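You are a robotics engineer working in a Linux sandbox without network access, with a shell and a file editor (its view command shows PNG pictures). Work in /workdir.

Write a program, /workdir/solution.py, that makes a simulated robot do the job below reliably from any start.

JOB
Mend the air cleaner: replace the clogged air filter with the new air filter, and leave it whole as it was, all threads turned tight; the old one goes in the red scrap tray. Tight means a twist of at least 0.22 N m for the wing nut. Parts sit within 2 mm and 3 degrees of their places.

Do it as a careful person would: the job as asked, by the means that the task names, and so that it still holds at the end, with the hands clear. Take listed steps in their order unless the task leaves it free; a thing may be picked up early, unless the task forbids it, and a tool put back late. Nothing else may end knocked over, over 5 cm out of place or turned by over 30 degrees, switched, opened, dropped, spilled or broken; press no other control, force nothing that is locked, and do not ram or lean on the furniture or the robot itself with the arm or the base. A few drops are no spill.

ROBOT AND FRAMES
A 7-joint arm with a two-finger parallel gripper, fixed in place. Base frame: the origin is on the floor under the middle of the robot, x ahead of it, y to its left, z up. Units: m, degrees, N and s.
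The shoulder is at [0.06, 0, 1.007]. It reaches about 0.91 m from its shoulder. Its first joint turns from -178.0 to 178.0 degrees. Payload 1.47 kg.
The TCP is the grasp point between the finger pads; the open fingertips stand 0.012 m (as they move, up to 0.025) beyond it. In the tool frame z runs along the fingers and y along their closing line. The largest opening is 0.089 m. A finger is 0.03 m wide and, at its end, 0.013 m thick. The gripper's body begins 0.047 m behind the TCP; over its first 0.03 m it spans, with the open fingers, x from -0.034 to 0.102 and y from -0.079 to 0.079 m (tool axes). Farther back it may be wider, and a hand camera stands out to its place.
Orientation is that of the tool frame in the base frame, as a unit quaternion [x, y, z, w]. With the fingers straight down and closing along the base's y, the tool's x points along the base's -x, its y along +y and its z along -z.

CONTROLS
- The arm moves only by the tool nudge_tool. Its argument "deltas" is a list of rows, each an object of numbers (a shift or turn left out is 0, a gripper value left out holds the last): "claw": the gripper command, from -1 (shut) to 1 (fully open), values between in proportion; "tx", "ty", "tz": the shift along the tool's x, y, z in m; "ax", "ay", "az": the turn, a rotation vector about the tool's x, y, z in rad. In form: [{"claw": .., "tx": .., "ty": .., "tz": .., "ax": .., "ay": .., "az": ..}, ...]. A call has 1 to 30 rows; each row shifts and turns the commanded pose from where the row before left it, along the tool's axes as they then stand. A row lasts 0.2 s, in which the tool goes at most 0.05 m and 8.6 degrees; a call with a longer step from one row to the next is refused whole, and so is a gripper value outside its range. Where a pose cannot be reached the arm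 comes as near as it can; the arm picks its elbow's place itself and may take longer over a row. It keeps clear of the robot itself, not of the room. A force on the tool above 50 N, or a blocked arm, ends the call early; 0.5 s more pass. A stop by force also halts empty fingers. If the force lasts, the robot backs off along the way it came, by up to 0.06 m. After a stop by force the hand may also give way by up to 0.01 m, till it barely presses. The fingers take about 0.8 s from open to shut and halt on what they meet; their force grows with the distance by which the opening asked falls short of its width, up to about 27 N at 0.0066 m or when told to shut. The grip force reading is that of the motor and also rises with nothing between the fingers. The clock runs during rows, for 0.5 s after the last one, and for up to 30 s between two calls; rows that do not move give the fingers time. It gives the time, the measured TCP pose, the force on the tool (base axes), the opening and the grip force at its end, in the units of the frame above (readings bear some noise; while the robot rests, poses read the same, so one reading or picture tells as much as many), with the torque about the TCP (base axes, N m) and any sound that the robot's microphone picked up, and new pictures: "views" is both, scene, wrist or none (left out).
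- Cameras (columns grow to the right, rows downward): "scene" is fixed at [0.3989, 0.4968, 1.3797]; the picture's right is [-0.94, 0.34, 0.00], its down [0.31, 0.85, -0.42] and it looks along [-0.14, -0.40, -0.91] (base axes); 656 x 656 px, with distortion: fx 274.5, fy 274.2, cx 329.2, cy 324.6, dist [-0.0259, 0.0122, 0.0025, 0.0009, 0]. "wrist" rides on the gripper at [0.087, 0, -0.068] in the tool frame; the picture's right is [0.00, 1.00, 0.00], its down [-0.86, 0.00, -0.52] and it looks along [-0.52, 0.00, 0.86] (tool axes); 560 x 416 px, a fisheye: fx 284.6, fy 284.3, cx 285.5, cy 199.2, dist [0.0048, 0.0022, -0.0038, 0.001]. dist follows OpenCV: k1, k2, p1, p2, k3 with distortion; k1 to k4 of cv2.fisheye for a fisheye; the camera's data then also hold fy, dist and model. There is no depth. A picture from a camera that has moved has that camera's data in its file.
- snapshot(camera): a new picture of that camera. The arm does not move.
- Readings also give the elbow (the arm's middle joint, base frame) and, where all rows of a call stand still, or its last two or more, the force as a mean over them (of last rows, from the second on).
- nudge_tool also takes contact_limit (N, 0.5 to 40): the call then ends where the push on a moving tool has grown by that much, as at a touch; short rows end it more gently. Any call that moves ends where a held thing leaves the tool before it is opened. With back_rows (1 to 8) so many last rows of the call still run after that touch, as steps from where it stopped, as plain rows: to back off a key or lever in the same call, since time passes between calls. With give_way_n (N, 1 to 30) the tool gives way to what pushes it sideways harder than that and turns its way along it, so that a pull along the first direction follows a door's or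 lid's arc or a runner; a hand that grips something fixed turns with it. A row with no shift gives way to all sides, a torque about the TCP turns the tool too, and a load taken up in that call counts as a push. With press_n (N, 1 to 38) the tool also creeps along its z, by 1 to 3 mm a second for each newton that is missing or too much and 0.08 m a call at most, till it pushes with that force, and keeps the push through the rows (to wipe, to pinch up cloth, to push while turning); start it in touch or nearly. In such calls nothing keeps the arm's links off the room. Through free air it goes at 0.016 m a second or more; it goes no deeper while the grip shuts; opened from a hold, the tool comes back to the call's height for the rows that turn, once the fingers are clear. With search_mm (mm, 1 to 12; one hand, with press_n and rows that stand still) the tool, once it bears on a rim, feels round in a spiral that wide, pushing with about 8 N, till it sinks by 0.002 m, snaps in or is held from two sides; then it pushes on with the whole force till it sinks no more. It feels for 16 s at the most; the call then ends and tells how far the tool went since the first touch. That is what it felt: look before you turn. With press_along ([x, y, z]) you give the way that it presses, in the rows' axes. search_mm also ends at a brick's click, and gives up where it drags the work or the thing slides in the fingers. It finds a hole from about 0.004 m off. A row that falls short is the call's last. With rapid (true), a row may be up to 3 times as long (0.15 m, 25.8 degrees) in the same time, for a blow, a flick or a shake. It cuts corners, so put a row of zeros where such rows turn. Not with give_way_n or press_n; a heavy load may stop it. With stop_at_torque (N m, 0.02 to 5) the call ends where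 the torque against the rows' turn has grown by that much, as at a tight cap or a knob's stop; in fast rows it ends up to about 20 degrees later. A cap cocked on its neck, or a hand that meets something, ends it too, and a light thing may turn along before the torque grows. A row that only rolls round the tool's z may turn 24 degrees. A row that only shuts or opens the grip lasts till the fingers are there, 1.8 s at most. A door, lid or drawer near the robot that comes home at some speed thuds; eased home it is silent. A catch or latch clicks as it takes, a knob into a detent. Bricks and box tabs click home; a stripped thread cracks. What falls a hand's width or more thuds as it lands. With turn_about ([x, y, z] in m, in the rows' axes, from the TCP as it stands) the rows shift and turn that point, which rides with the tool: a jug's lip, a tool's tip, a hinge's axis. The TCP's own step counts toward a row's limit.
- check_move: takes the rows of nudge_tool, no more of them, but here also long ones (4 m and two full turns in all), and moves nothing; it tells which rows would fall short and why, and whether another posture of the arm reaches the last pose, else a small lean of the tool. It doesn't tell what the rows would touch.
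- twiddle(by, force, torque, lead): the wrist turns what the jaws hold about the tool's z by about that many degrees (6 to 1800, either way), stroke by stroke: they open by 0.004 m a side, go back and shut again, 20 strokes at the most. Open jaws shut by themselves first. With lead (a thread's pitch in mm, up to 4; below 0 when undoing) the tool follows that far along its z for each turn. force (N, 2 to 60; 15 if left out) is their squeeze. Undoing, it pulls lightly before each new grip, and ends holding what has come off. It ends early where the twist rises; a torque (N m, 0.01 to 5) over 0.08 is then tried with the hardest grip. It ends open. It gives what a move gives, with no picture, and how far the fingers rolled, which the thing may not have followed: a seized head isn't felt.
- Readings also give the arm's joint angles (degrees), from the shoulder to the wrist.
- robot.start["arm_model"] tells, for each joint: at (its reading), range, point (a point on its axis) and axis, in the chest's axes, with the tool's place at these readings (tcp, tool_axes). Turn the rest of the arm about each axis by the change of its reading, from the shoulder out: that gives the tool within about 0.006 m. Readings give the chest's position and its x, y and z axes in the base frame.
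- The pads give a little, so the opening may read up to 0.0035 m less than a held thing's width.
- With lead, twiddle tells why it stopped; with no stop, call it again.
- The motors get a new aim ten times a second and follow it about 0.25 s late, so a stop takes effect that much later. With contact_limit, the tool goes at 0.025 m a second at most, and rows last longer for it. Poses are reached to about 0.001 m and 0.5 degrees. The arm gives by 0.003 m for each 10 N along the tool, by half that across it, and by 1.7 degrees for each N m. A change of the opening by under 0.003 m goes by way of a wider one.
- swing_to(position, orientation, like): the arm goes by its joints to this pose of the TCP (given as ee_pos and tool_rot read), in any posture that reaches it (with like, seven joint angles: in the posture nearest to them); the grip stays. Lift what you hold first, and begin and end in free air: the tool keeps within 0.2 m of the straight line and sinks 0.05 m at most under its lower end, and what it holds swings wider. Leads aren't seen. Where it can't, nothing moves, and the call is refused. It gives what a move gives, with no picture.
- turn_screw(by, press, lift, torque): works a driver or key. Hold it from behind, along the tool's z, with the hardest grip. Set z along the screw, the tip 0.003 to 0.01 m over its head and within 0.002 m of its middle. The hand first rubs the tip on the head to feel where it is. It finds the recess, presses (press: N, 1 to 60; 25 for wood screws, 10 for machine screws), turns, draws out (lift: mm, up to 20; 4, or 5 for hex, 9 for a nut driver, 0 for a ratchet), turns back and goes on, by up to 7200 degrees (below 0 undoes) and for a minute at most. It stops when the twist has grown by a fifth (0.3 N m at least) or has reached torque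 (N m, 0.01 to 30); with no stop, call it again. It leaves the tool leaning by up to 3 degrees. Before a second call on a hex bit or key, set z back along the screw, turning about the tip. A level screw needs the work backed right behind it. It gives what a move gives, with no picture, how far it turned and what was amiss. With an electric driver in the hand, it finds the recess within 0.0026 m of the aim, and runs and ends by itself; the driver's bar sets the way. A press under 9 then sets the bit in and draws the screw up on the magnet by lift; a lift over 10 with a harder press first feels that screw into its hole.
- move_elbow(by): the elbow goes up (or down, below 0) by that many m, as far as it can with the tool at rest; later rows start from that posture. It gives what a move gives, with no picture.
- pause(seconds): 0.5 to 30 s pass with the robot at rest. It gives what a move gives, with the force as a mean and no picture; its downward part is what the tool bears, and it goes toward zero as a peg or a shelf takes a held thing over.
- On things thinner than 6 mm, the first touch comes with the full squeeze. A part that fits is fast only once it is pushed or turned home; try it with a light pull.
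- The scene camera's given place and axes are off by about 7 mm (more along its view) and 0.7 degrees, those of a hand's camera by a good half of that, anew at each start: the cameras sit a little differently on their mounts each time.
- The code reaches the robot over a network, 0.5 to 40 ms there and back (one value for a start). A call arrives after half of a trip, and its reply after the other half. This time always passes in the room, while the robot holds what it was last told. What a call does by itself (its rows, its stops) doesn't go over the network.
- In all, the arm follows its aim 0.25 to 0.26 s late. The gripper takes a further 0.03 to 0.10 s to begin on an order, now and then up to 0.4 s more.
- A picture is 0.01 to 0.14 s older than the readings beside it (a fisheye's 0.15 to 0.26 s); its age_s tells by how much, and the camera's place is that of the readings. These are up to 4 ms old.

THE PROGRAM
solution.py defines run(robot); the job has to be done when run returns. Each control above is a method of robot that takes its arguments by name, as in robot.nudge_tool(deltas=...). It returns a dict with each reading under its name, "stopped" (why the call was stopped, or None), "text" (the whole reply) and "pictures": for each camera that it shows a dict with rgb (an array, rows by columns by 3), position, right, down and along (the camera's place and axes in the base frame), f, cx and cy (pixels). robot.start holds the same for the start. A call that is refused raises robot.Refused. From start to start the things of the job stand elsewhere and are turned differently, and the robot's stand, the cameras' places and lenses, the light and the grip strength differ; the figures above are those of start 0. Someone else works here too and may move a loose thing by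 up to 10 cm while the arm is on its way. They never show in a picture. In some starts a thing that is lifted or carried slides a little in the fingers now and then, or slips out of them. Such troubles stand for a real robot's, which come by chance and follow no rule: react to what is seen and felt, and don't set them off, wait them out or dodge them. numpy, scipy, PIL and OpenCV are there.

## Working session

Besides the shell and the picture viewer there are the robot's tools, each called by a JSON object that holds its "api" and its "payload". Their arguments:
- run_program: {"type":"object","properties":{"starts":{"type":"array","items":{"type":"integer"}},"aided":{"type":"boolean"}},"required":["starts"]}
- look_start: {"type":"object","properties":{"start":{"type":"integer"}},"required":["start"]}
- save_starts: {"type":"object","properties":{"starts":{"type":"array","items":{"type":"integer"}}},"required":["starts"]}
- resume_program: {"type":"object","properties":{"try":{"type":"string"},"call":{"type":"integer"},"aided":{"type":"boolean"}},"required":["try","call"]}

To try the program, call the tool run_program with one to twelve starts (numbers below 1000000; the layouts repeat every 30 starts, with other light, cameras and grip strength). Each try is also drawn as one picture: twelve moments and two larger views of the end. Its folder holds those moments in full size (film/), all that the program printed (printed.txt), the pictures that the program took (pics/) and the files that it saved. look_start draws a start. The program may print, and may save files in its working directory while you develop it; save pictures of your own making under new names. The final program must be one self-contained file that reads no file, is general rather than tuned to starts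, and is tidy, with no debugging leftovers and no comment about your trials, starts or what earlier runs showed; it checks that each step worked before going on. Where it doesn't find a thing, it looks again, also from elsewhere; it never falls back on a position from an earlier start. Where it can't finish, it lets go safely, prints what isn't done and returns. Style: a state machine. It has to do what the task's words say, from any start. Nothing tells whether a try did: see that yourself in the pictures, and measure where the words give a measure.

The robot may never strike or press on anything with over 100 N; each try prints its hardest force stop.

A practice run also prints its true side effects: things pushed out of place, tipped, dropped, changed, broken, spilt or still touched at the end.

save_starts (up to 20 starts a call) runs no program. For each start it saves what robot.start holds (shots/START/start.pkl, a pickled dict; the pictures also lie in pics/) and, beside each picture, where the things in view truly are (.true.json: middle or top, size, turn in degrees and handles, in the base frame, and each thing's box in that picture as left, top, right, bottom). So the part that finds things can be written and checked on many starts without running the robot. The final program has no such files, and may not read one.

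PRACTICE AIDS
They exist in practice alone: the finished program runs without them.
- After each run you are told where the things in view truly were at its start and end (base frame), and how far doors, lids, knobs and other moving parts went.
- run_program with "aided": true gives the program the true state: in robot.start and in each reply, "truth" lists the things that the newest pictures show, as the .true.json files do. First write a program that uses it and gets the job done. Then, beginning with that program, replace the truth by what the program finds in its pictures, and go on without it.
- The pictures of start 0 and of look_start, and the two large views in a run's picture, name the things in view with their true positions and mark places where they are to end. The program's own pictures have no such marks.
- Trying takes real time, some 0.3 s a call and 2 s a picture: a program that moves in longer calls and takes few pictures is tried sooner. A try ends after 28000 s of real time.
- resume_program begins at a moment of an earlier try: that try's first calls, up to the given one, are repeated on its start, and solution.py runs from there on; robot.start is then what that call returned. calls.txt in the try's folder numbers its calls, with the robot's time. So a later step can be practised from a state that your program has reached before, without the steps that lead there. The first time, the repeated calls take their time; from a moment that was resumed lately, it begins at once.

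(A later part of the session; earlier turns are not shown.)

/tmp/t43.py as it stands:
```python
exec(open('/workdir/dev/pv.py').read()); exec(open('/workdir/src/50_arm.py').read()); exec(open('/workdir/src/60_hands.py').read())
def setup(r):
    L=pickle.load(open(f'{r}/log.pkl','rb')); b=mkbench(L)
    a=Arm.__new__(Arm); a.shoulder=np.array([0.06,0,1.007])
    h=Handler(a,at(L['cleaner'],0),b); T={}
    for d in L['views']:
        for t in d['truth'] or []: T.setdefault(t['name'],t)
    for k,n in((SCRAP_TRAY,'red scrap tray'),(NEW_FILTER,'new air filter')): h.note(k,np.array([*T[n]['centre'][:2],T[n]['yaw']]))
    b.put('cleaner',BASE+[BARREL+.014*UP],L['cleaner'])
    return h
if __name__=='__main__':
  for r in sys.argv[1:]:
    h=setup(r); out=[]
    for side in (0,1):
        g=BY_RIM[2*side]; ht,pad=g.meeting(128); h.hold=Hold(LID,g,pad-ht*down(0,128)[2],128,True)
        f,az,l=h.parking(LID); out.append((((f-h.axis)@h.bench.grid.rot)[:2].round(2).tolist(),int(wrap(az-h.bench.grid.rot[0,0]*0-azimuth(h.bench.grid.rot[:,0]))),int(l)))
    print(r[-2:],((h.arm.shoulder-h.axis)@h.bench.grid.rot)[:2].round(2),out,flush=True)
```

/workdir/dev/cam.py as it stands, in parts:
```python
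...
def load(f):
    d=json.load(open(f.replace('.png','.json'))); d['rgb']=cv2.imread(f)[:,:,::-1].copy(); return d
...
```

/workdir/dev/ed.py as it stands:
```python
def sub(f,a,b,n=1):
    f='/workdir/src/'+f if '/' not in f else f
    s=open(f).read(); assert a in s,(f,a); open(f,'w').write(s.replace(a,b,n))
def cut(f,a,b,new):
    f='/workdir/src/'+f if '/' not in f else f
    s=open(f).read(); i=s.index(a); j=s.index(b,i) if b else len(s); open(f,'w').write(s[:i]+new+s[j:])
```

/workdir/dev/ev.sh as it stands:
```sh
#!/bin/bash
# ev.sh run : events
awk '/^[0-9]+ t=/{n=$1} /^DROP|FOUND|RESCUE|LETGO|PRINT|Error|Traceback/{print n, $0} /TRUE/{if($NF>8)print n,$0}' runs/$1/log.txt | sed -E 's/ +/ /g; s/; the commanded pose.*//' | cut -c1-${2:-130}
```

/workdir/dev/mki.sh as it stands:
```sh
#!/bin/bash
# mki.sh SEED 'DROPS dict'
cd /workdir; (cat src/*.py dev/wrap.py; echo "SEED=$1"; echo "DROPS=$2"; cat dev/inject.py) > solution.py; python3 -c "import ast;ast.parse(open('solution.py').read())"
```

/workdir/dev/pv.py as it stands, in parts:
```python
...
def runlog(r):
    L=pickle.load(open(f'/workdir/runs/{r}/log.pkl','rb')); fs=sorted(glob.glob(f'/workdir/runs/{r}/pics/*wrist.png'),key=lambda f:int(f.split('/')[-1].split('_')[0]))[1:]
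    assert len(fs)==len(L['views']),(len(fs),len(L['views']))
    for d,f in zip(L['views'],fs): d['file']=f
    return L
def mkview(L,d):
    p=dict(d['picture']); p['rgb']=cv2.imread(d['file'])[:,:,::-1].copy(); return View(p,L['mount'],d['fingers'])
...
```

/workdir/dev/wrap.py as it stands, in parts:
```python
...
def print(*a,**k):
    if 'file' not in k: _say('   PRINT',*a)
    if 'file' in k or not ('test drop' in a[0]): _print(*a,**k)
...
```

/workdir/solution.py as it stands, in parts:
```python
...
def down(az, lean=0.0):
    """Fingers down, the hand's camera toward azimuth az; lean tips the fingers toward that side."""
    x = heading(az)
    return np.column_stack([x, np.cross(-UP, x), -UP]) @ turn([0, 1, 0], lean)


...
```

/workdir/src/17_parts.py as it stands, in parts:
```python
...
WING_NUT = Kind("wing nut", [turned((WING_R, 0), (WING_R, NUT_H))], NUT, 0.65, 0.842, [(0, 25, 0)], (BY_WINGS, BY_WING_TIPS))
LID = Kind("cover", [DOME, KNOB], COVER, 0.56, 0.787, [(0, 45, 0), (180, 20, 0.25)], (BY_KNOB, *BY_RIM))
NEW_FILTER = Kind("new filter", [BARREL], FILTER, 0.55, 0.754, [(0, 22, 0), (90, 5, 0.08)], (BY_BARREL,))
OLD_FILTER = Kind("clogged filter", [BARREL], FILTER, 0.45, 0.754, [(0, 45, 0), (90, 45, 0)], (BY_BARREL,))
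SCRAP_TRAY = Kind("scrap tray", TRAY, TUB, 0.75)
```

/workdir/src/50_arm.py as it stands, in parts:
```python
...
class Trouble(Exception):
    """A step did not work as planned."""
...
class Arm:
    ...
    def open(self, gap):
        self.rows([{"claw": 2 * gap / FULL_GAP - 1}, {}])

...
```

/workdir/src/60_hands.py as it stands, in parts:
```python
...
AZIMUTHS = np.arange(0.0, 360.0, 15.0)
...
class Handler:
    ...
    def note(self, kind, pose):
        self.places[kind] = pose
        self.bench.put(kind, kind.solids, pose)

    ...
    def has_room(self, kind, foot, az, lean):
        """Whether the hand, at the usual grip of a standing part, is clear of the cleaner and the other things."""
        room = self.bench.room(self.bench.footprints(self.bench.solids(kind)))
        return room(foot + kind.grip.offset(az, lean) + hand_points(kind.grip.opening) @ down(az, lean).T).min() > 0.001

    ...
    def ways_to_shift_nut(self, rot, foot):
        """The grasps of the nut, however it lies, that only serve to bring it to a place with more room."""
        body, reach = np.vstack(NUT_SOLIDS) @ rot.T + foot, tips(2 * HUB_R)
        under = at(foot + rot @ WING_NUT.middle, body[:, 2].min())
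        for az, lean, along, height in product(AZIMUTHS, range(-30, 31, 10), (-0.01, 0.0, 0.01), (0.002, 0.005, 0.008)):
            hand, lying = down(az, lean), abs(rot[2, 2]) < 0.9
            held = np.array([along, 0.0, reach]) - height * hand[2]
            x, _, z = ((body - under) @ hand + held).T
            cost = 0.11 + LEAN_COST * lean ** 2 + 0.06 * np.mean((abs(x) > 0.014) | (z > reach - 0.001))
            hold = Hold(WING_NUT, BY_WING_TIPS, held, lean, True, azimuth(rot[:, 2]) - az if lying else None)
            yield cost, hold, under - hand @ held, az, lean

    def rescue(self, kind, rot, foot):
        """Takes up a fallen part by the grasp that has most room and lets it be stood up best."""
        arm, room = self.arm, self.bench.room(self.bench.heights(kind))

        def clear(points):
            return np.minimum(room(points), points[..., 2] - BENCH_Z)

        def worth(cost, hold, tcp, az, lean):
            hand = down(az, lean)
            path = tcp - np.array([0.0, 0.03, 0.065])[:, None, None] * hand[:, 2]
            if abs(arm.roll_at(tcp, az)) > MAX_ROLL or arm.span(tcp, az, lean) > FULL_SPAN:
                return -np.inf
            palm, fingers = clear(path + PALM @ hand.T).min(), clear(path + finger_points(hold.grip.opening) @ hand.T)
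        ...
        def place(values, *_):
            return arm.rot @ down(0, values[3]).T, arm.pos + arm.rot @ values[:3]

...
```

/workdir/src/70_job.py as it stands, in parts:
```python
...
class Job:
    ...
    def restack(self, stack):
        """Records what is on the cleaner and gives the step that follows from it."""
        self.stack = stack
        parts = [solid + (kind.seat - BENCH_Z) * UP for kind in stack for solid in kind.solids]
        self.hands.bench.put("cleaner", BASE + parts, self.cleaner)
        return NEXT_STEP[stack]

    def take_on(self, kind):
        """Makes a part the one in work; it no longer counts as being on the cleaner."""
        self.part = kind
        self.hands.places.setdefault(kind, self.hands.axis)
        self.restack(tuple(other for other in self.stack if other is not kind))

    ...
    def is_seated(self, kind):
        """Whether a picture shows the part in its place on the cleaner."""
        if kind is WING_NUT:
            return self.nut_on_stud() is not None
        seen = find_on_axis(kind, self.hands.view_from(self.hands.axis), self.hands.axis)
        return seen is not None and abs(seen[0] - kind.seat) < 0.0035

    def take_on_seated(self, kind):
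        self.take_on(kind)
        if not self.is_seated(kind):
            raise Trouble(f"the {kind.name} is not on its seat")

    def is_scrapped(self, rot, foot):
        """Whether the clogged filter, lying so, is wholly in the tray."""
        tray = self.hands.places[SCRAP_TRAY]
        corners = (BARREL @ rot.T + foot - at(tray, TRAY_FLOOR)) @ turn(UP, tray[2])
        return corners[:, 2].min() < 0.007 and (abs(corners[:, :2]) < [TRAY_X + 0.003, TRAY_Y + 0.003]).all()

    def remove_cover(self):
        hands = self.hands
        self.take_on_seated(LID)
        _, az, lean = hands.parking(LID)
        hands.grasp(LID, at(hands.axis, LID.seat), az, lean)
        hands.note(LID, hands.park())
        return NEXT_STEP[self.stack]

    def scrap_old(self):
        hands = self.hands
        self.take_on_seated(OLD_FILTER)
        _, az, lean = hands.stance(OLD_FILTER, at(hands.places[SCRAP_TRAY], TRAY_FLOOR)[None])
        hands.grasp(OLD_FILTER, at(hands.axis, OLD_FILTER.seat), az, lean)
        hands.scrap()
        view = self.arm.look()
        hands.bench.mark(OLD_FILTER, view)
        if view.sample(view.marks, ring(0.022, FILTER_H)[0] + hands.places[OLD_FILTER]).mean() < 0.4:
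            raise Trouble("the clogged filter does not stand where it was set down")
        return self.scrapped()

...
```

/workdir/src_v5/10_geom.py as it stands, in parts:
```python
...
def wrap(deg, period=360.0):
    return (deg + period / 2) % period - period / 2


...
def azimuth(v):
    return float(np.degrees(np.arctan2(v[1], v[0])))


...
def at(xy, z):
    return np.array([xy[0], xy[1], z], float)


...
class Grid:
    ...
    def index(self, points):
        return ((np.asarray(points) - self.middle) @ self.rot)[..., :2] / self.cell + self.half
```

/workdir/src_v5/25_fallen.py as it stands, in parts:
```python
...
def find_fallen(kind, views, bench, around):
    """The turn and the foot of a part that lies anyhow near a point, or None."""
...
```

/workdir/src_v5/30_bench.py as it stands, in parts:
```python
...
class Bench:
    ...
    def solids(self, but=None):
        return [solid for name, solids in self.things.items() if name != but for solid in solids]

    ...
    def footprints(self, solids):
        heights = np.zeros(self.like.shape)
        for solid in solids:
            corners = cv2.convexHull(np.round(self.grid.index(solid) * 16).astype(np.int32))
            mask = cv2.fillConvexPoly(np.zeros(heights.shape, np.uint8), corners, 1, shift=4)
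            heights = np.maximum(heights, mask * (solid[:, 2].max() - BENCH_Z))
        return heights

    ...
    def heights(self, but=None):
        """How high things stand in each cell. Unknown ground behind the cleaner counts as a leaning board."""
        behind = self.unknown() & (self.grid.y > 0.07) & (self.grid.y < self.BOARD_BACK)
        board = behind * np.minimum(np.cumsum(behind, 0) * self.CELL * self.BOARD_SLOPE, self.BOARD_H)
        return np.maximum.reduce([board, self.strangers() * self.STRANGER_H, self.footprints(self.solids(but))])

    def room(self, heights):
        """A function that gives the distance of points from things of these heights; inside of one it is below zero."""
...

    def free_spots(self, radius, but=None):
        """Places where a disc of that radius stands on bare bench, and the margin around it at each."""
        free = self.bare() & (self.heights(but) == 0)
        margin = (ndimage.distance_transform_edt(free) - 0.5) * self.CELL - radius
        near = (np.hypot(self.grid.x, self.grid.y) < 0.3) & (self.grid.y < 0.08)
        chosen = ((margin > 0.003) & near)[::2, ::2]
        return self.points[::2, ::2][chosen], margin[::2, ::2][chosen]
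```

```bash
cd /workdir; cat > /tmp/e2.py <<'E'
exec(open('/workdir/dev/ed.py').read())
J='70_job.py'
cut(J,"    def take_on_seated(","    def is_scrapped(",'''    def expect_seated(self, kind):
        if not self.is_seated(kind):
            self.take_on(kind)
            raise Trouble(f"the {kind.name} is not on its seat")

''')
sub(J,"""        self.take_on_seated(LID)
        self.restack(self.stack + (LID,))
""","""        self.expect_seated(LID)
""")
sub(J,"        self.take_on_seated(LID)\n","        self.expect_seated(LID)\n        self.take_on(LID)\n")
sub(J,"        self.take_on_seated(OLD_FILTER)\n","        self.expect_seated(OLD_FILTER)\n        self.take_on(OLD_FILTER)\n")
E
python3 /tmp/e2.py; bash dev/mk.sh
cat > /tmp/t61.py <<'E'
exec(open('/tmp/t43.py').read().split("if __name__")[0])
class Stop(Exception): pass
def op(g): raise Stop
for r,call in [a.split(':') for a in sys.argv[1:]]:
    h=setup('runs/'+r); b=h.bench; h.arm.open=op
    L=pickle.load(open(f'runs/{r}/log.pkl','rb')); T={}
    for d in L['views']:
        if d['call']<=int(call):
            for t in d['truth'] or []: T[t['name']]=t
    t=T['red scrap tray']; h.note(SCRAP_TRAY,np.array([*t['centre'][:2],t['yaw']]))
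    ds=[d for d in L['views'] if 'drop' in d and d['drop'][0]=='wing nut' and d['call']<=int(call)][-3:]
    LL=runlog(r); vs=[mkview(LL,d) for d in LL['views'] if d['call'] in [x['call'] for x in ds]]
    b.things={ {x.name:x for x in (WING_NUT,LID,NEW_FILTER,OLD_FILTER,SCRAP_TRAY)}.get(n,n):s for n,s in ds[0]['drop'][2].items()}
    rot,foot,m=find_fallen(WING_NUT,vs,b,ds[0]['drop'][1]); c=foot+rot@WING_NUT.middle
    tray=h.places[SCRAP_TRAY]
    print(r,'nut',((c-h.axis)@b.grid.rot*1e3).round(),'true',T['wing nut']['tilt'],((np.array(T['wing nut']['centre'])-h.axis)@b.grid.rot*1e3).round(),'tilt',round(np.degrees(np.arccos(rot[2,2]))),'tray',((at(tray,0)-h.axis)@b.grid.rot*1e3).round(),round(wrap(tray[2]-L['cleaner'][2],180)),'things',[getattr(k,'name',k) for k in b.things])
    for k in range(3):
        t0=time.time()
        try: h.rescue(WING_NUT,rot,foot)
        except Stop: p,R=h.tried[WING_NUT][-1]; print('   nut in tool',(R.T@(c-p)*1e3).round(1),'az',round(wrap(azimuth(R[:,1])+90-L['cleaner'][2])),'lean',round(np.degrees(np.arcsin(R[2,0]))),round(time.time()-t0,1))
        except Cramped: print('   cramped'); break
E
for r in 039_start96 039_start100 039_start110 039_start98; do echo == $r; bash dev/ev.sh $r 120 | head -8; done
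```

```text
== 039_start96
118 DROP ('wing nut', False) 51
118 PRINT unscrew: test drop
136 FOUND wing nut [690 202 837] tilt 3 toward -24 merit 0.77 from axis 38
143 RESCUE wing nut grip 0 against 3 lean 5 gap 3.6
153 LETGO lean 5 of 3
297 DROP ('wing nut', True) 46
297 PRINT start_nut: test drop
302 TRUE wing nut [654 242 747] yaw -141.0 tilt 90
== 039_start100
135 DROP ('wing nut', False) 76
135 PRINT unscrew: test drop
138 TRUE wing nut [698 63 746] yaw 43.0 tilt 123
142 FOUND wing nut [698 63 747] tilt 125 toward -47 merit 0.84 from axis 142
149 RESCUE wing nut grip 1 against 5 lean 5 gap 14.7
159 LETGO lean 0 of 5
167 TRUE wing nut [556 471 747] yaw -159.0 tilt 90
171 FOUND wing nut [555 471 747] tilt 90 toward 112 merit 0.84 from axis 292
== 039_start110
123 DROP ('wing nut', False) 87
123 PRINT unscrew: test drop
270 PRINT start_nut: the fingers struck something at the wing nut
281 FOUND wing nut [621 -182 749] tilt 0 toward -118 merit 0.72 from axis 98
380 PRINT start_nut: the fingers struck something at the wing nut
391 FOUND wing nut [621 -183 749] tilt 0 toward -114 merit 0.73 from axis 98
477 PRINT start_nut: the fingers struck something at the wing nut
488 FOUND wing nut [621 -182 749] tilt 0 toward -106 merit 0.73 from axis 98
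== 039_start98
135 DROP ('wing nut', False) 143
135 PRINT unscrew: test drop
259 PRINT start_nut: the fingers struck something at the wing nut
270 FOUND wing nut [393 -535 749] tilt 0 toward -130 merit 0.64 from axis 136
356 PRINT start_nut: the fingers struck something at the wing nut
368 FOUND wing nut [393 -535 749] tilt 0 toward 86 merit 0.63 from axis 137
452 PRINT start_nut: the fingers struck something at the wing nut
463 FOUND wing nut [393 -535 749] tilt 0 toward -100 merit 0.65 from axis 137
```

```bash
cd /workdir; for r in 039_start96 039_start100; do echo == $r; bash dev/ev.sh $r 120 | grep -E "FOUND|PRINT" | sed -n 3,12p; done; python3 /tmp/t61.py 039_start96:312 039_start110:282 039_start98:271 039_start107:377 039_start109:376
```

```text
== 039_start96
297 PRINT start_nut: test drop
314 FOUND wing nut [654 244 747] tilt 90 toward -55 merit 0.76 from axis 92
320 FOUND wing nut [654 243 747] tilt 90 toward -52 merit 0.69 from axis 91
355 FOUND wing nut [654 243 747] tilt 90 toward -54 merit 0.68 from axis 91
364 PRINT recover: the fingers struck something at the wing nut
375 FOUND wing nut [654 242 747] tilt 90 toward -52 merit 0.69 from axis 91
380 PRINT recover: the fingers struck something at the wing nut
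389 FOUND wing nut [654 242 747] tilt 90 toward -53 merit 0.69 from axis 91
398 PRINT recover: the fingers struck something at the wing nut
407 FOUND wing nut [654 242 747] tilt 90 toward -52 merit 0.69 from axis 91
== 039_start100
171 FOUND wing nut [555 471 747] tilt 90 toward 112 merit 0.84 from axis 292
352 PRINT start_nut: test drop
370 FOUND wing nut [587 262 747] tilt 90 toward -29 merit 0.8 from axis 100
376 FOUND wing nut [588 261 747] tilt 90 toward -30 merit 0.75 from axis 99
408 FOUND wing nut [588 261 747] tilt 90 toward -29 merit 0.72 from axis 99
415 PRINT recover: the fingers struck something at the wing nut
424 FOUND wing nut [588 262 747] tilt 90 toward -30 merit 0.73 from axis 100
432 PRINT recover: the fingers struck something at the wing nut
443 FOUND wing nut [588 262 747] tilt 90 toward -31 merit 0.73 from axis 100
448 PRINT recover: the fingers struck something at the wing nut
039_start96 nut [ 90. -19. 747.] true 90 [ 89. -18. 747.] tilt 90 tray [169.   3.   0.] -13 things ['scrap tray', 'cleaner', 'new filter']
   nut in tool [-10.4   0.   25. ] az 165 lean 30 7.5
   nut in tool [10.1  0.  25.1] az -15 lean -10 7.6
   nut in tool [-9.9  4.  25.1] az -45 lean -10 8.7
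039_start110 nut [ 98.  -6. 749.] true 0 [ 97.  -6. 749.] tilt 0 tray [175. -40.   0.] 7 things ['scrap tray', 'cleaner', 'scrap']
   nut in tool [-2.5 -0.  23.5] az -1 lean 5 8.0
   nut in tool [-2.5 -0.  23.5] az -1 lean 5 7.3
   nut in tool [-2.5 -0.  23.5] az -1 lean 5 7.4
039_start98 nut [130. -41. 749.] true 0 [130. -42. 749.] tilt 0 tray [196.  14.   0.] 16 things ['scrap tray', 'cleaner', 'scrap']
   nut in tool [-5.1  0.  24.2] az 18 lean 10 7.9
   nut in tool [-5.1 -0.  24.2] az -147 lean 10 8.2
   nut in tool [-0. -4. 26.] az -57 lean 0 8.0
039_start107 nut [-50. -75. 749.] true 0 [-51. -75. 749.] tilt 0 tray [202.  -7.   0.] -6 things ['scrap tray', 'cleaner', 'scrap']
   nut in tool [ 9.2 -0.  24.4] az -119 lean -20 8.6
   nut in tool [-9.6  0.  24.8] az 61 lean 25 9.1
   nut in tool [ 0.   0.  22.5] az -134 lean 0 8.0
039_start109 nut [-76.   2. 749.] true 0 [-73.   4. 757.] tilt 109 tray [179.   1.   0.] 1 things ['scrap tray', 'cleaner', 'scrap']
   nut in tool [ 3.8  0.  13.6] az -166 lean -30 6.0
   nut in tool [ 3.8 -0.  13.6] az 164 lean -30 6.1
   nut in tool [-3.8 -0.  13.6] az 14 lean 30 6.0
```

```bash
cd /workdir; cat > /tmp/e3.py <<'E'
exec(open('/workdir/dev/ed.py').read())
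sub('30_bench.py','''    def free_spots(''','''    def room_at(self, place, heights):
        """As room, but the tray's thin walls count as thick on the side away from a place."""
        walls, middle = self.footprints(self.things[SCRAP_TRAY]), tuple(self.grid.index(place))
        stretches = (cv2.getRotationMatrix2D(middle, 0, scale) for scale in np.arange(1, 3, 0.05))
        return self.room(np.maximum.reduce([heights] + [cv2.warpAffine(walls, s, walls.shape, flags=cv2.INTER_NEAREST) for s in stretches]))

    def free_spots(''')
H='60_hands.py'
sub(H,"room = self.bench.room(self.bench.footprints(self.bench.solids(kind)))\n        return room(foot","room = self.bench.room_at(foot, self.bench.footprints(self.bench.solids(kind)))\n        return room(foot")
sub(H,"arm, room = self.arm, self.bench.room(self.bench.heights(kind))\n\n        def clear","arm, room = self.arm, self.bench.room_at(foot + rot @ kind.middle, self.bench.heights(kind))\n\n        def clear")
E
python3 /tmp/e3.py; bash dev/mk.sh;  python3 /tmp/t61.py 039_start96:315 039_start96:356 039_start100:371 039_start100:409 039_start110:282 039_start98:271 039_start107:377
```

```text
039_start96 nut [ 90. -19. 747.] true 90 [ 89. -18. 747.] tilt 90 tray [169.   3.   0.] -13 things ['scrap tray', 'cleaner', 'scrap']
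   cramped
039_start96 nut [ 89. -19. 747.] true 90 [ 89. -18. 747.] tilt 90 tray [169.   3.   0.] -13 things ['scrap tray', 'cleaner', 'scrap', 'cover']
   nut in tool [ 9.9 -0.  25.1] az -15 lean 10 6.1
   nut in tool [ 9.9 -0.  25.1] az -15 lean 10 6.5
   nut in tool [ 9.9 -0.  25.1] az -15 lean 10 6.1
039_start100 nut [ 99.  14. 747.] true 90 [ 97.  13. 747.] tilt 90 tray [179.   4.   0.] 11 things ['scrap tray', 'cleaner', 'scrap']
   nut in tool [10.  -0.  25.1] az 15 lean 0 5.9
   nut in tool [10.  -0.  25.1] az 15 lean 0 5.6
   nut in tool [10.  -0.  25.1] az 15 lean 0 7.9
039_start100 nut [ 98.  14. 747.] true 90 [ 97.  13. 747.] tilt 90 tray [179.   4.   0.] 11 things ['scrap tray', 'cleaner', 'scrap', 'cover']
   nut in tool [10.  -0.  25.1] az 15 lean 0 6.8
   nut in tool [-10.1  -0.   25.1] az -165 lean 10 7.4
   nut in tool [10.  -0.  25.1] az 15 lean 0 7.8
039_start110 nut [ 98.  -6. 749.] true 0 [ 97.  -6. 749.] tilt 0 tray [175. -40.   0.] 7 things ['scrap tray', 'cleaner', 'scrap']
   cramped
039_start98 nut [130. -41. 749.] true 0 [130. -42. 749.] tilt 0 tray [196.  14.   0.] 16 things ['scrap tray', 'cleaner', 'scrap']
   nut in tool [ 0.   0.  22.5] az 18 lean 0 6.5
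   nut in tool [ 8.7 -4.  27.7] az -57 lean -15 6.7
   nut in tool [-8.7  4.  27.7] az 123 lean 15 6.7
039_start107 nut [-50. -75. 749.] true 0 [-51. -75. 749.] tilt 0 tray [202.  -7.   0.] -6 things ['scrap tray', 'cleaner', 'scrap']
   nut in tool [ 9.2 -0.  24.4] az -119 lean -20 7.6
   nut in tool [-9.6  0.  24.8] az 61 lean 25 5.4
   nut in tool [ 0.   0.  22.5] az -134 lean 0 6.5
```

```bash
cd /workdir; cat > /tmp/e4.py <<'E'
exec(open('/workdir/dev/ed.py').read())
H='60_hands.py'
sub(H,"""        for az, lean, along, height in product(AZIMUTHS, range(-30, 31, 10), (-0.01, 0.0, 0.01), (0.002, 0.005, 0.008)):
            hand, lying = down(az, lean), abs(rot[2, 2]) < 0.9
""","""        azimuths, lying = self.places[SCRAP_TRAY][2] + AZIMUTHS, abs(rot[2, 2]) < 0.9
        for az, lean, along, height in product(azimuths, range(-20, 21, 10), np.linspace(-0.012, 0.012, 5), (0.002, 0.005, 0.008)):
            hand = down(az, lean)
""")
E
python3 /tmp/e4.py; grep -E "^SEED|^DROPS" runs/039_start96/solution.py; python3 /tmp/t61.py 039_start96:315 039_start96:356 039_start100:371 039_start110:282 039_start98:271
```

```text
SEED=5
DROPS={('wing nut',False):(0.0,0.15),('wing nut',True):(0.01,0.07)}
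039_start96 nut [ 90. -19. 747.] true 90 [ 89. -18. 747.] tilt 90 tray [169.   3.   0.] -13 things ['scrap tray', 'cleaner', 'scrap']
   cramped
039_start96 nut [ 89. -19. 747.] true 90 [ 89. -18. 747.] tilt 90 tray [169.   3.   0.] -13 things ['scrap tray', 'cleaner', 'scrap', 'cover']
   nut in tool [12.  -0.  25.1] az -13 lean 0 8.5
   nut in tool [12.  -0.  25.1] az -13 lean 0 7.1
   nut in tool [12.  -0.  25.1] az -13 lean 0 7.7
039_start100 nut [ 99.  14. 747.] true 90 [ 97.  13. 747.] tilt 90 tray [179.   4.   0.] 11 things ['scrap tray', 'cleaner', 'scrap']
   nut in tool [ 6.   0.  25.1] az 11 lean 0 9.1
   nut in tool [ 6.   0.  25.1] az 11 lean 0 8.9
   nut in tool [ 6.   0.  25.1] az 11 lean 0 8.1
039_start110 nut [ 98.  -6. 749.] true 0 [ 97.  -6. 749.] tilt 0 tray [175. -40.   0.] 7 things ['scrap tray', 'cleaner', 'scrap']
   cramped
039_start98 nut [130. -41. 749.] true 0 [130. -42. 749.] tilt 0 tray [196.  14.   0.] 16 things ['scrap tray', 'cleaner', 'scrap']
   nut in tool [ 0.   0.  22.5] az 18 lean 0 8.8
   nut in tool [ 8.7 -4.  27.7] az -57 lean -15 10.4
   nut in tool [-8.7  4.  27.7] az 123 lean 15 9.8
```

```bash
cd /workdir; bash dev/mki.sh 5 "{('wing nut',False):(0.0,0.15),('wing nut',True):(0.01,0.07)}"
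```

```text
(no output)
```

{"api": "run_program", "payload": {"starts": [107,109,110,98,96,100], "aided": true}}

```text
start 107: the program ran to its end; ended at 1240 s after 618 calls; force stops 0; side effects: none; picture: runs/040_start107/film.png
truly, at the start (base frame, m): new air filter middle [0.385, 0.587, 0.775], turned 12.0 degrees; air cleaner cover middle [0.435, 0.38, 0.814], turned -90.0 degrees; wing nut middle [0.435, 0.38, 0.851], turned -90.0 degrees; scrap top [0.426, 0.178, 0.744], turned -96.0 degrees; red scrap tray middle [0.426, 0.178, 0.756], turned -96.0 degrees; air cleaner leaflet middle [0.67, 0.381, 0.873], turned -89.0 degrees
truly, at the end (base frame, m): air cleaner cover middle [0.436, 0.38, 0.814], turned -89.0 degrees; wing nut middle [0.435, 0.38, 0.851], turned -48.0 degrees; clogged air filter middle [0.428, 0.173, 0.779], turned -102.0 degrees; scrap top [0.426, 0.178, 0.744], turned -96.0 degrees; air cleaner leaflet middle [0.67, 0.381, 0.873], turned -89.0 degrees; red scrap tray middle [0.426, 0.178, 0.756], turned -96.0 degrees; short socket wrench middle [0.5, 0.77, 0.807], turned 0.0 degrees; oil plunger middle [0.37, 0.744, 0.756], turned -90.0 degrees; rotor screw middle [0.37, 0.782, 0.755], turned -90.0 degrees
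unscrew: a part slipped out of the fingers
recover: something is in the way of the wing nut
park: something is in the way of the wing nut
recover: the wing nut is not in the fingers
scrap_old: a part slipped out of the fingers
fit_cover: a part slipped out of the fingers
start_nut: the hand has no room at the wing nut
The air cleaner is mended.

start 109: the program ran to its end; ended at 1265 s after 652 calls; force stops 0; side effects: none; picture: runs/040_start109/film.png
truly, at the start (base frame, m): new air filter middle [0.678, -0.25, 0.775], turned 22.0 degrees; air cleaner cover middle [0.506, -0.463, 0.814], turned -135.0 degrees; wing nut middle [0.506, -0.463, 0.851], turned -135.0 degrees; scrap top [0.381, -0.592, 0.744], turned -133.0 degrees
truly, at the end (base frame, m): air cleaner cover middle [0.506, -0.463, 0.814], turned -136.0 degrees; wing nut middle [0.506, -0.463, 0.851], turned 40.0 degrees; clogged air filter middle [0.381, -0.598, 0.779], turned -135.0 degrees; scrap top [0.381, -0.592, 0.744], turned -133.0 degrees; air cleaner leaflet middle [0.667, -0.617, 0.873], turned -137.0 degrees; red scrap tray middle [0.381, -0.592, 0.756], turned -133.0 degrees; short socket wrench middle [0.827, -0.233, 0.807], turned -45.0 degrees; oil plunger middle [0.717, -0.16, 0.756], turned -135.0 degrees
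start_nut: the hand has no room at the wing nut
start_nut: the hand has no room at the wing nut
start_nut: the hand has no room at the wing nut
The air cleaner is mended.

start 110: the program ran to its end; ended at 1327 s after 832 calls; force stops 0; side effects: none; picture: runs/040_start110/film.png
truly, at the start (base frame, m): new air filter middle [0.594, -0.424, 0.775], turned 137.0 degrees; air cleaner cover middle [0.615, -0.28, 0.814], turned 90.0 degrees; wing nut middle [0.615, -0.28, 0.851], turned 90.0 degrees; scrap top [0.655, -0.105, 0.744], turned 97.0 degrees; air cleaner leaflet middle [0.394, -0.211, 0.873], turned 92.0 degrees; red scrap tray middle [0.655, -0.105, 0.756], turned 97.0 degrees
truly, at the end (base frame, m): air cleaner cover middle [0.614, -0.283, 0.817], turned 86.0 degrees; wing nut middle [0.615, -0.28, 0.853], turned -132.0 degrees; clogged air filter middle [0.654, -0.103, 0.779], turned 90.0 degrees; scrap top [0.655, -0.105, 0.744], turned 97.0 degrees; air cleaner leaflet middle [0.394, -0.211, 0.873], turned 92.0 degrees; red scrap tray middle [0.655, -0.105, 0.756], turned 97.0 degrees; short socket wrench middle [0.55, -0.67, 0.807], turned 180.0 degrees; oil plunger middle [0.68, -0.644, 0.756], turned 90.0 degrees; rotor screw middle [0.68, -0.682, 0.755], turned 90.0 degrees
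start_nut: the hand has no room at the wing nut
The air cleaner is mended.

start 98: the program ran to its end; ended at 859 s after 486 calls; force stops 0; side effects: none; picture: runs/040_start98/film.png
truly, at the start (base frame, m): new air filter middle [0.115, -0.68, 0.775], turned 25.0 degrees; air cleaner cover middle [0.272, -0.598, 0.814], turned 45.0 degrees; scrap top [0.401, -0.449, 0.744], turned 61.0 degrees; air cleaner leaflet middle [0.111, -0.429, 0.873], turned 46.0 degrees; red scrap tray middle [0.401, -0.449, 0.756], turned 61.0 degrees
truly, at the end (base frame, m): air cleaner cover middle [0.272, -0.597, 0.814], turned 43.0 degrees; wing nut middle [0.272, -0.598, 0.851], turned -23.0 degrees; clogged air filter middle [0.401, -0.448, 0.779], turned 45.0 degrees; scrap top [0.401, -0.449, 0.744], turned 61.0 degrees; air cleaner leaflet middle [0.111, -0.429, 0.873], turned 46.0 degrees; red scrap tray middle [0.401, -0.449, 0.756], turned 61.0 degrees; short socket wrench middle [-0.05, -0.827, 0.807], turned 135.0 degrees; oil plunger middle [0.061, -0.901, 0.756], turned 45.0 degrees; rotor screw middle [0.034, -0.928, 0.755], turned 45.0 degrees
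start_nut: the hand has no room at the wing nut
The air cleaner is mended.

start 96: the program ran to its end; ended at 1114 s after 538 calls; force stops 0; side effects: none; picture: runs/040_start96/film.png
truly, at the start (base frame, m): new air filter middle [0.769, 0.02, 0.775], turned 178.0 degrees; air cleaner cover middle [0.704, 0.166, 0.814], turned 135.0 degrees; wing nut middle [0.704, 0.166, 0.851], turned 135.0 degrees; scrap top [0.583, 0.284, 0.744], turned 122.0 degrees; air cleaner leaflet middle [0.562, -0.017, 0.873], turned 135.0 degrees
truly, at the end (base frame, m): air cleaner cover middle [0.704, 0.166, 0.814], turned 134.0 degrees; wing nut middle [0.704, 0.166, 0.851], turned 102.0 degrees; clogged air filter middle [0.581, 0.285, 0.779], turned 135.0 degrees; scrap top [0.583, 0.284, 0.744], turned 122.0 degrees; air cleaner leaflet middle [0.562, -0.017, 0.873], turned 135.0 degrees; red scrap tray middle [0.583, 0.284, 0.756], turned 122.0 degrees; short socket wrench middle [0.933, -0.155, 0.807], turned -135.0 degrees
start_nut: the hand has no room at the wing nut
recover: the fingers struck something at the wing nut
recover: the fingers struck something at the wing nut
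recover: the fingers struck something at the wing nut
The air cleaner is mended.

start 100: the program ran to its end; ended at 1193 s after 605 calls; force stops 0; side effects: none; picture: runs/040_start100/film.png
truly, at the start (base frame, m): new air filter middle [0.783, 0.119, 0.775], turned -130.0 degrees; air cleaner cover middle [0.668, 0.202, 0.814], turned 135.0 degrees; wing nut middle [0.668, 0.202, 0.851], turned 135.0 degrees; scrap top [0.537, 0.325, 0.744], turned 146.0 degrees; air cleaner leaflet middle [0.491, 0.051, 0.873], turned 137.0 degrees
truly, at the end (base frame, m): air cleaner cover middle [0.668, 0.202, 0.814], turned 134.0 degrees; wing nut middle [0.668, 0.202, 0.851], turned -74.0 degrees; clogged air filter middle [0.532, 0.327, 0.779], turned 135.0 degrees; air cleaner leaflet middle [0.486, 0.04, 0.873], turned 135.0 degrees; red scrap tray middle [0.536, 0.326, 0.756], turned 147.0 degrees
start_nut: the wing nut must be taken anew with the hand upright
The air cleaner is mended.
```

```bash
cd /workdir; grep -E "TRUE (air|new)|PRINT|FOUND|RESCUE|DROP" -n runs/040_start110/log.txt | awk -F: '$1>380' | cut -c1-120 | head -70
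```

```text
386:   TRUE new air filter [615 -280 789] yaw 138.0 tilt 0
487:DROP ('wing nut', True) 64
488:   PRINT start_nut: test drop
520:   PRINT start_nut: the hand has no room at the wing nut
543:   FOUND wing nut [591 -214 754] tilt 4 toward -21 merit 0.48 from axis 70
553:   RESCUE wing nut grip 1 against 27 lean 25 gap 37.3
557:   TRUE air cleaner cover [614 -283 817] yaw 92.0 tilt 5
993:   TRUE new air filter [615 -281 789] yaw 137.0 tilt 0
994:   TRUE air cleaner cover [614 -283 817] yaw 86.0 tilt 4
1003:   PRINT The air cleaner is mended.
```

View /workdir/runs/040_start110/film.png

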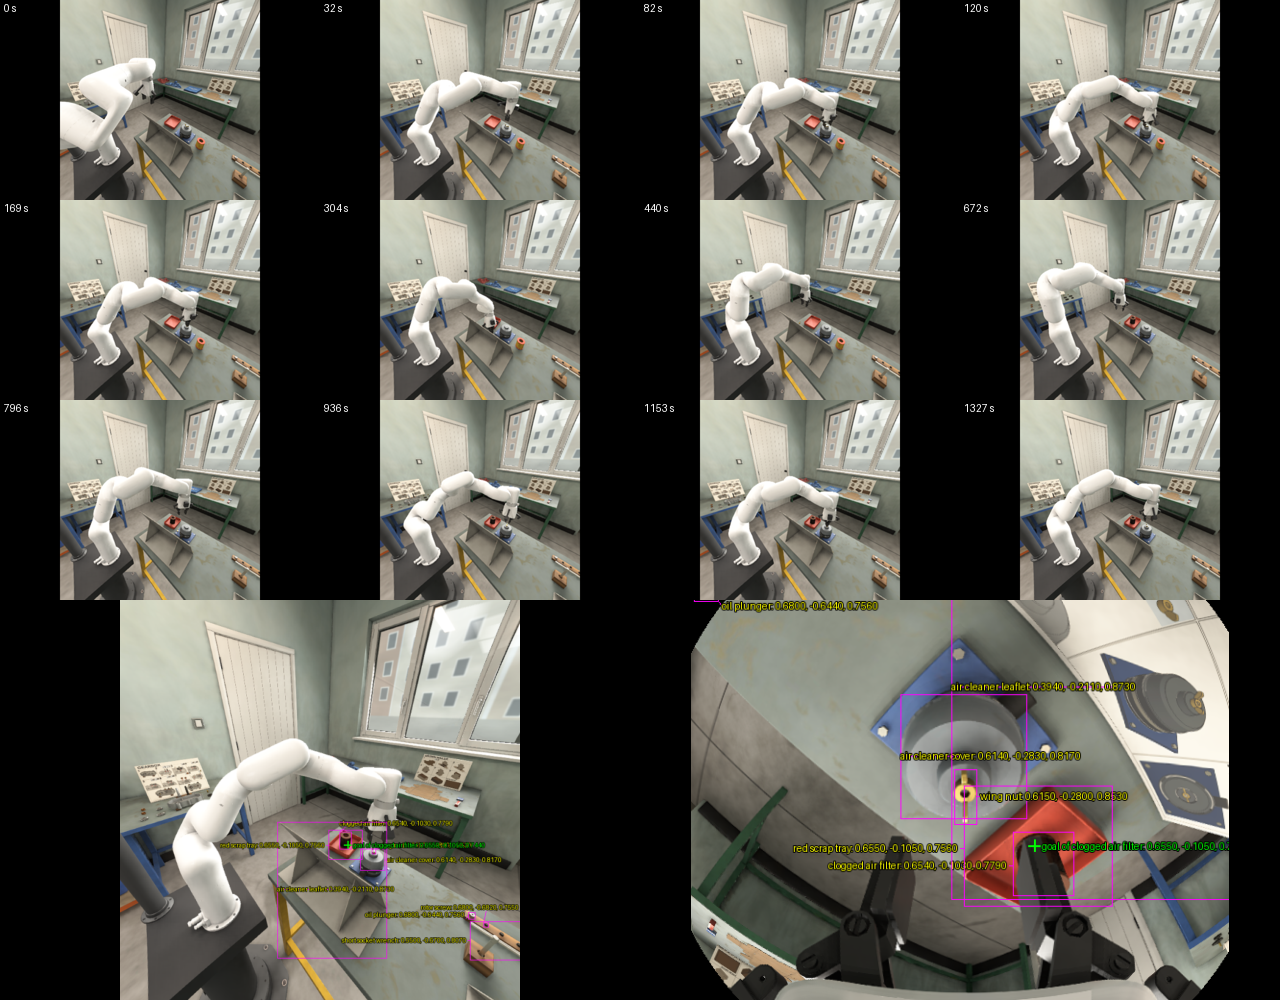

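```bash
cd /workdir; cat > /tmp/t62.py <<'E'
import re,glob,numpy as np
for f in sorted(glob.glob('runs/036*/log.txt')+glob.glob('runs/040*/log.txt')+glob.glob('runs/025*/log.txt')):
    last=None; out=[]; fits=[]; touch=[]
    def flush():
        if last and fits:
            v,q=max(fits,key=lambda x:x[1]); out.append((last,round(v[0]*1e3,1),round(v[2]*1e3,1),q))
    for l in open(f):
        m=re.match(r'(\d+) t=\S+ (\S+) .*p=\[(\S+) (\S+) (\S+)\]',l)
        if m:
            flush(); fits=[]; s=m[2]
            last=s.split('/')[0][:9] if s.endswith('look') and ('nut_on_stud' in s or 'is_seated' in s) and not s.startswith('scrap') and not s.startswith('recover') else None
            if s.endswith('pinch_nut/feel'): touch.append(float(m[5]))
        m=re.match(r'\s+fit \S*find_on_axis\S* (\[.*\]) (\S+)',l)
        if m: fits.append((eval(m[1]),float(m[2])))
    flush()
    print(f[5:-8],' '.join(f'{a[:4]} {b} {c} {d}|' for a,b,c,d in out),touch)
E
python3 /tmp/t62.py
```

```text
025_start73 unsc 842.0 0.2 0.78| unsc 847.8 0.1 0.96| remo 788.2 0.2 0.83| tigh 847.3 0.2 0.57| insp 841.9 0.0 0.91| [875.9, 881.9, 881.2]
025_start74 unsc 842.1 -0.2 0.83| remo 788.0 0.0 0.81| tigh 846.5 0.1 0.77| insp 841.4 0.0 0.97| [876.1, 881.0]
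025_start84 unsc 841.8 -0.4 0.84| remo 788.1 -0.0 0.71| [876.0]
025_start85 unsc 841.9 0.3 0.96| remo 788.4 -0.1 0.82| tigh 847.2 0.4 0.99| insp 841.6 -0.2 0.94| [875.8, 881.2]
025_start86 unsc 841.8 -0.2 0.78| remo 787.8 0.3 0.78| tigh 846.9 -0.1 0.87| insp 841.5 -0.2 0.99| [876.1, 881.1]
025_start87 unsc 842.2 -0.1 0.84| remo 788.2 -0.0 0.79| tigh 847.0 0.2 0.88| insp 842.2 -0.1 0.95| [876.1, 881.1]
025_start88 unsc 841.7 -0.2 0.82| remo 788.4 0.1 0.74| tigh 847.1 -0.0 0.87| insp 841.1 0.1 0.95| [876.2, 881.4]
025_start89 unsc 842.4 0.2 0.98| remo 787.2 -0.1 0.77| tigh 847.4 -0.1 1.0| insp 841.8 -0.2 1.0| [876.0, 881.1]
025_start90 unsc 842.0 0.2 1.0| remo 788.1 0.1 0.81| tigh 847.5 0.2 0.95| insp 841.3 -0.2 0.91| [876.0, 881.2]
025_start91 unsc 842.0 -0.1 0.97| remo 787.5 0.2 0.82| tigh 846.9 -0.3 0.95| insp 842.2 0.0 0.65| [875.9, 881.2]
025_start92 unsc 842.1 0.3 1.0| unsc 847.7 -0.3 0.94| remo 785.8 -0.0 0.8| tigh 847.1 -0.2 0.97| insp 841.4 -0.3 0.93| [876.0, 882.0, 880.9]
025_start93 unsc 842.3 -0.4 0.94| remo 788.0 0.3 0.8| [875.9]
036_start100 unsc 841.6 0.0 0.83| remo 787.5 0.3 0.75| tigh 846.7 -0.2 0.82| insp 841.5 -0.2 0.92| [875.9, 881.0]
036_start101 unsc 841.3 -0.3 0.8| remo 787.8 -0.3 0.74| tigh 845.9 -0.5 0.92| insp 841.4 -0.2 0.95| [876.2, 881.0]
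036_start102 unsc 842.7 0.4 0.9| remo 787.1 0.2 0.76| tigh 847.7 -0.3 0.81| insp 842.0 -0.2 1.0| [876.1, 881.2]
036_start103 unsc 841.9 0.2 0.77| remo 787.9 0.1 0.8| tigh 847.0 -0.1 0.9| insp 841.8 -0.0 0.96| [875.8, 881.0]
036_start104 unsc 841.7 0.0 0.83| remo 788.7 0.1 0.71| tigh 847.1 0.1 0.89| insp 841.7 -0.0 0.96| [876.1, 881.1]
036_start105 unsc 842.1 -0.2 0.79| remo 787.9 0.1 0.85| tigh 847.0 -0.1 0.78| insp 841.2 -0.0 0.93| [875.7, 881.0]
036_start94 unsc 842.2 0.1 0.99| remo 788.3 -0.1 0.8| tigh 847.3 -0.3 0.88| tigh 846.6 -0.3 0.96| insp 842.3 -0.2 0.96| [875.9, 881.2, 881.3]
036_start95 unsc 841.9 -0.0 0.84| remo 788.3 0.1 0.71| tigh 846.5 -0.2 0.87| insp 841.6 -0.2 0.88| [876.1, 881.2]
036_start96 unsc 841.8 -0.1 0.91| remo 788.0 -0.2 0.69| tigh 846.8 -0.1 0.83| insp 841.6 -0.1 0.94| [876.0, 881.2]
036_start97 unsc 841.7 -0.0 0.91| remo 788.5 0.0 0.81| tigh 847.1 -0.2 0.92| insp 842.0 0.1 1.0| [875.9, 881.1]
036_start98 unsc 841.7 0.1 0.86| remo 788.6 0.3 0.78| tigh 846.7 -0.2 0.65| insp 841.3 -0.2 0.99| [876.0, 881.1]
036_start99 unsc 841.5 0.2 0.82| remo 787.1 -0.1 0.8| tigh 846.8 0.0 0.88| insp 842.0 -0.1 0.91| [876.0, 881.2]
040_start100 unsc 841.6 0.2 0.86| remo 787.8 -0.1 0.74| star 787.2 -0.3 0.69| star 787.3 -0.3 0.66| star 786.6 -0.3 0.69| tigh 846.8 -0.3 0.74| insp 841.5 -0.2 0.95| [875.9, 881.4]
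040_start107 unsc 842.2 0.1 1.0| remo 787.7 -0.2 0.79| star 787.0 0.6 0.76| star 788.4 0.2 0.77| star 787.2 -0.2 0.79| tigh 847.2 0.2 1.0| insp 841.8 -0.1 0.97| [875.8, 881.1]
040_start109 unsc 841.7 0.2 0.99| remo 787.6 -0.1 0.8| star 788.0 -0.5 0.76| star 788.2 -0.1 0.82| star 788.3 0.1 0.81| star 786.9 -0.2 0.79| star 787.2 -0.0 0.82| tigh 847.4 -0.0 0.8| insp 841.9 -0.1 1.0| [875.8, 881.2]
040_start110 unsc 841.7 0.1 0.95| remo 788.6 0.1 0.76| star 789.1 -0.6 0.77| star 787.7 -0.8 0.78| star 789.3 0.9 0.52| tigh 847.1 0.1 0.69| insp 844.0 0.1 0.96| [876.1, 880.8]
040_start96 unsc 841.6 -0.2 0.91| remo 786.9 -0.2 0.7| star 787.3 0.1 0.62| star 788.2 -0.5 0.63| star 788.9 -0.5 0.63| tigh 847.5 0.0 0.81| insp 841.7 0.0 0.93| [875.8, 881.2]
040_start98 unsc 842.1 -0.2 0.91| remo 787.5 -0.1 0.78| star 788.0 0.0 0.81| star 787.5 0.2 0.79| star 787.8 0.3 0.82| tigh 846.8 0.0 0.74| insp 841.8 -0.0 0.79| [875.7, 881.2]
```

```bash
cd /workdir; for r in 040_start109 040_start96 040_start107; do echo == $r; bash dev/ev.sh $r 120 | head -40; done
```

```text
== 040_start109
141 DROP ('wing nut', False) 128
141 PRINT unscrew: test drop
273 DROP ('wing nut', True) 51
273 PRINT start_nut: test drop
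278 TRUE wing nut [687 -297 747] yaw -120.0 tilt 90
291 FOUND wing nut [689 -296 747] tilt 90 toward 151 merit 0.62 from axis 248
297 FOUND wing nut [689 -297 747] tilt 90 toward 150 merit 0.89 from axis 247
305 RESCUE wing nut grip 1 against 0 lean 0 gap 17.5
314 LETGO lean 0 of 0
319 TRUE wing nut [620 -336 747] yaw 50.0 tilt 90
323 FOUND wing nut [620 -336 747] tilt 90 toward -39 merit 0.88 from axis 171
332 RESCUE wing nut grip 1 against 85 lean -5 gap 37.4
342 LETGO lean 60 of 85
360 PRINT start_nut: the hand has no room at the wing nut
369 FOUND wing nut [432 -375 749] tilt 0 toward -77 merit 0.73 from axis 115
380 RESCUE wing nut grip 1 against 25 lean 25 gap 38.1
389 LETGO lean 25 of 25
407 PRINT start_nut: the hand has no room at the wing nut
416 FOUND wing nut [405 -407 749] tilt 0 toward 97 merit 0.73 from axis 115
425 RESCUE wing nut grip 1 against 25 lean 25 gap 37.8
434 LETGO lean 25 of 25
451 PRINT start_nut: the hand has no room at the wing nut
460 FOUND wing nut [465 -351 749] tilt 0 toward 137 merit 0.73 from axis 120
469 RESCUE wing nut grip 1 against 25 lean 25 gap 37.9
478 LETGO lean 25 of 25
652 PRINT The air cleaner is mended.
== 040_start96
121 DROP ('wing nut', False) 64
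121 PRINT unscrew: test drop
128 FOUND wing nut [600 337 754] tilt 2 toward -139 merit 0.87 from axis 200
245 PRINT start_nut: the hand has no room at the wing nut
254 FOUND wing nut [601 337 755] tilt 2 toward 112 merit 0.86 from axis 199
262 PRINT recover: the fingers struck something at the wing nut
273 FOUND wing nut [601 337 755] tilt 2 toward 95 merit 0.87 from axis 199
281 PRINT recover: the fingers struck something at the wing nut
292 FOUND wing nut [601 336 754] tilt 2 toward 94 merit 0.85 from axis 199
299 PRINT recover: the fingers struck something at the wing nut
310 FOUND wing nut [601 337 755] tilt 1 toward 140 merit 0.83 from axis 199
318 RESCUE wing nut grip 0 against 1 lean 0 gap 3.0
326 LETGO lean 0 of 1
356 DROP ('wing nut', True) 29
356 PRINT start_nut: test drop
373 FOUND wing nut [687 204 838] tilt 3 toward 23 merit 0.78 from axis 41
381 RESCUE wing nut grip 0 against 6 lean 5 gap 3.4
389 LETGO lean 5 of 6
538 PRINT The air cleaner is mended.
== 040_start107
123 PRINT unscrew: a part slipped out of the fingers
128 TRUE wing nut [378 340 755] yaw 137.0 tilt 90
141 FOUND wing nut [414 630 759] tilt 90 toward 135 merit 0.0 from axis 252
147 FOUND wing nut [604 514 804] tilt 135 toward 48 merit 0.1 from axis 216
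153 FOUND wing nut [378 341 755] tilt 87 toward -134 merit 0.76 from axis 68
159 FOUND wing nut [378 340 754] tilt 85 toward -134 merit 0.75 from axis 69
167 RESCUE wing nut grip 1 against 20 lean 21 gap 22.7
177 PRINT recover: something is in the way of the wing nut
177 RESCUE wing nut grip 1 against 20 lean 20 gap 3.6
185 PRINT park: something is in the way of the wing nut
195 FOUND wing nut [347 392 749] tilt 0 toward -107 merit 0.7 from axis 88
203 RESCUE wing nut grip 0 against -25 lean -25 gap 0.0
204 PRINT recover: the wing nut is not in the fingers
249 PRINT scrap_old: a part slipped out of the fingers
315 PRINT fit_cover: a part slipped out of the fingers
378 DROP ('wing nut', True) 51
378 PRINT start_nut: test drop
383 TRUE wing nut [398 516 747] yaw -44.0 tilt 90
396 FOUND wing nut [398 517 747] tilt 90 toward 49 merit 0.79 from axis 142
402 FOUND wing nut [397 516 747] tilt 90 toward 46 merit 0.81 from axis 141
409 RESCUE wing nut grip 1 against 85 lean -5 gap 37.9
419 LETGO lean 60 of 85
436 PRINT start_nut: the hand has no room at the wing nut
445 FOUND wing nut [308 340 749] tilt 0 toward 38 merit 0.78 from axis 132
454 RESCUE wing nut grip 0 against -10 lean -10 gap 3.3
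463 LETGO lean -10 of -10
618 PRINT The air cleaner is mended.
```

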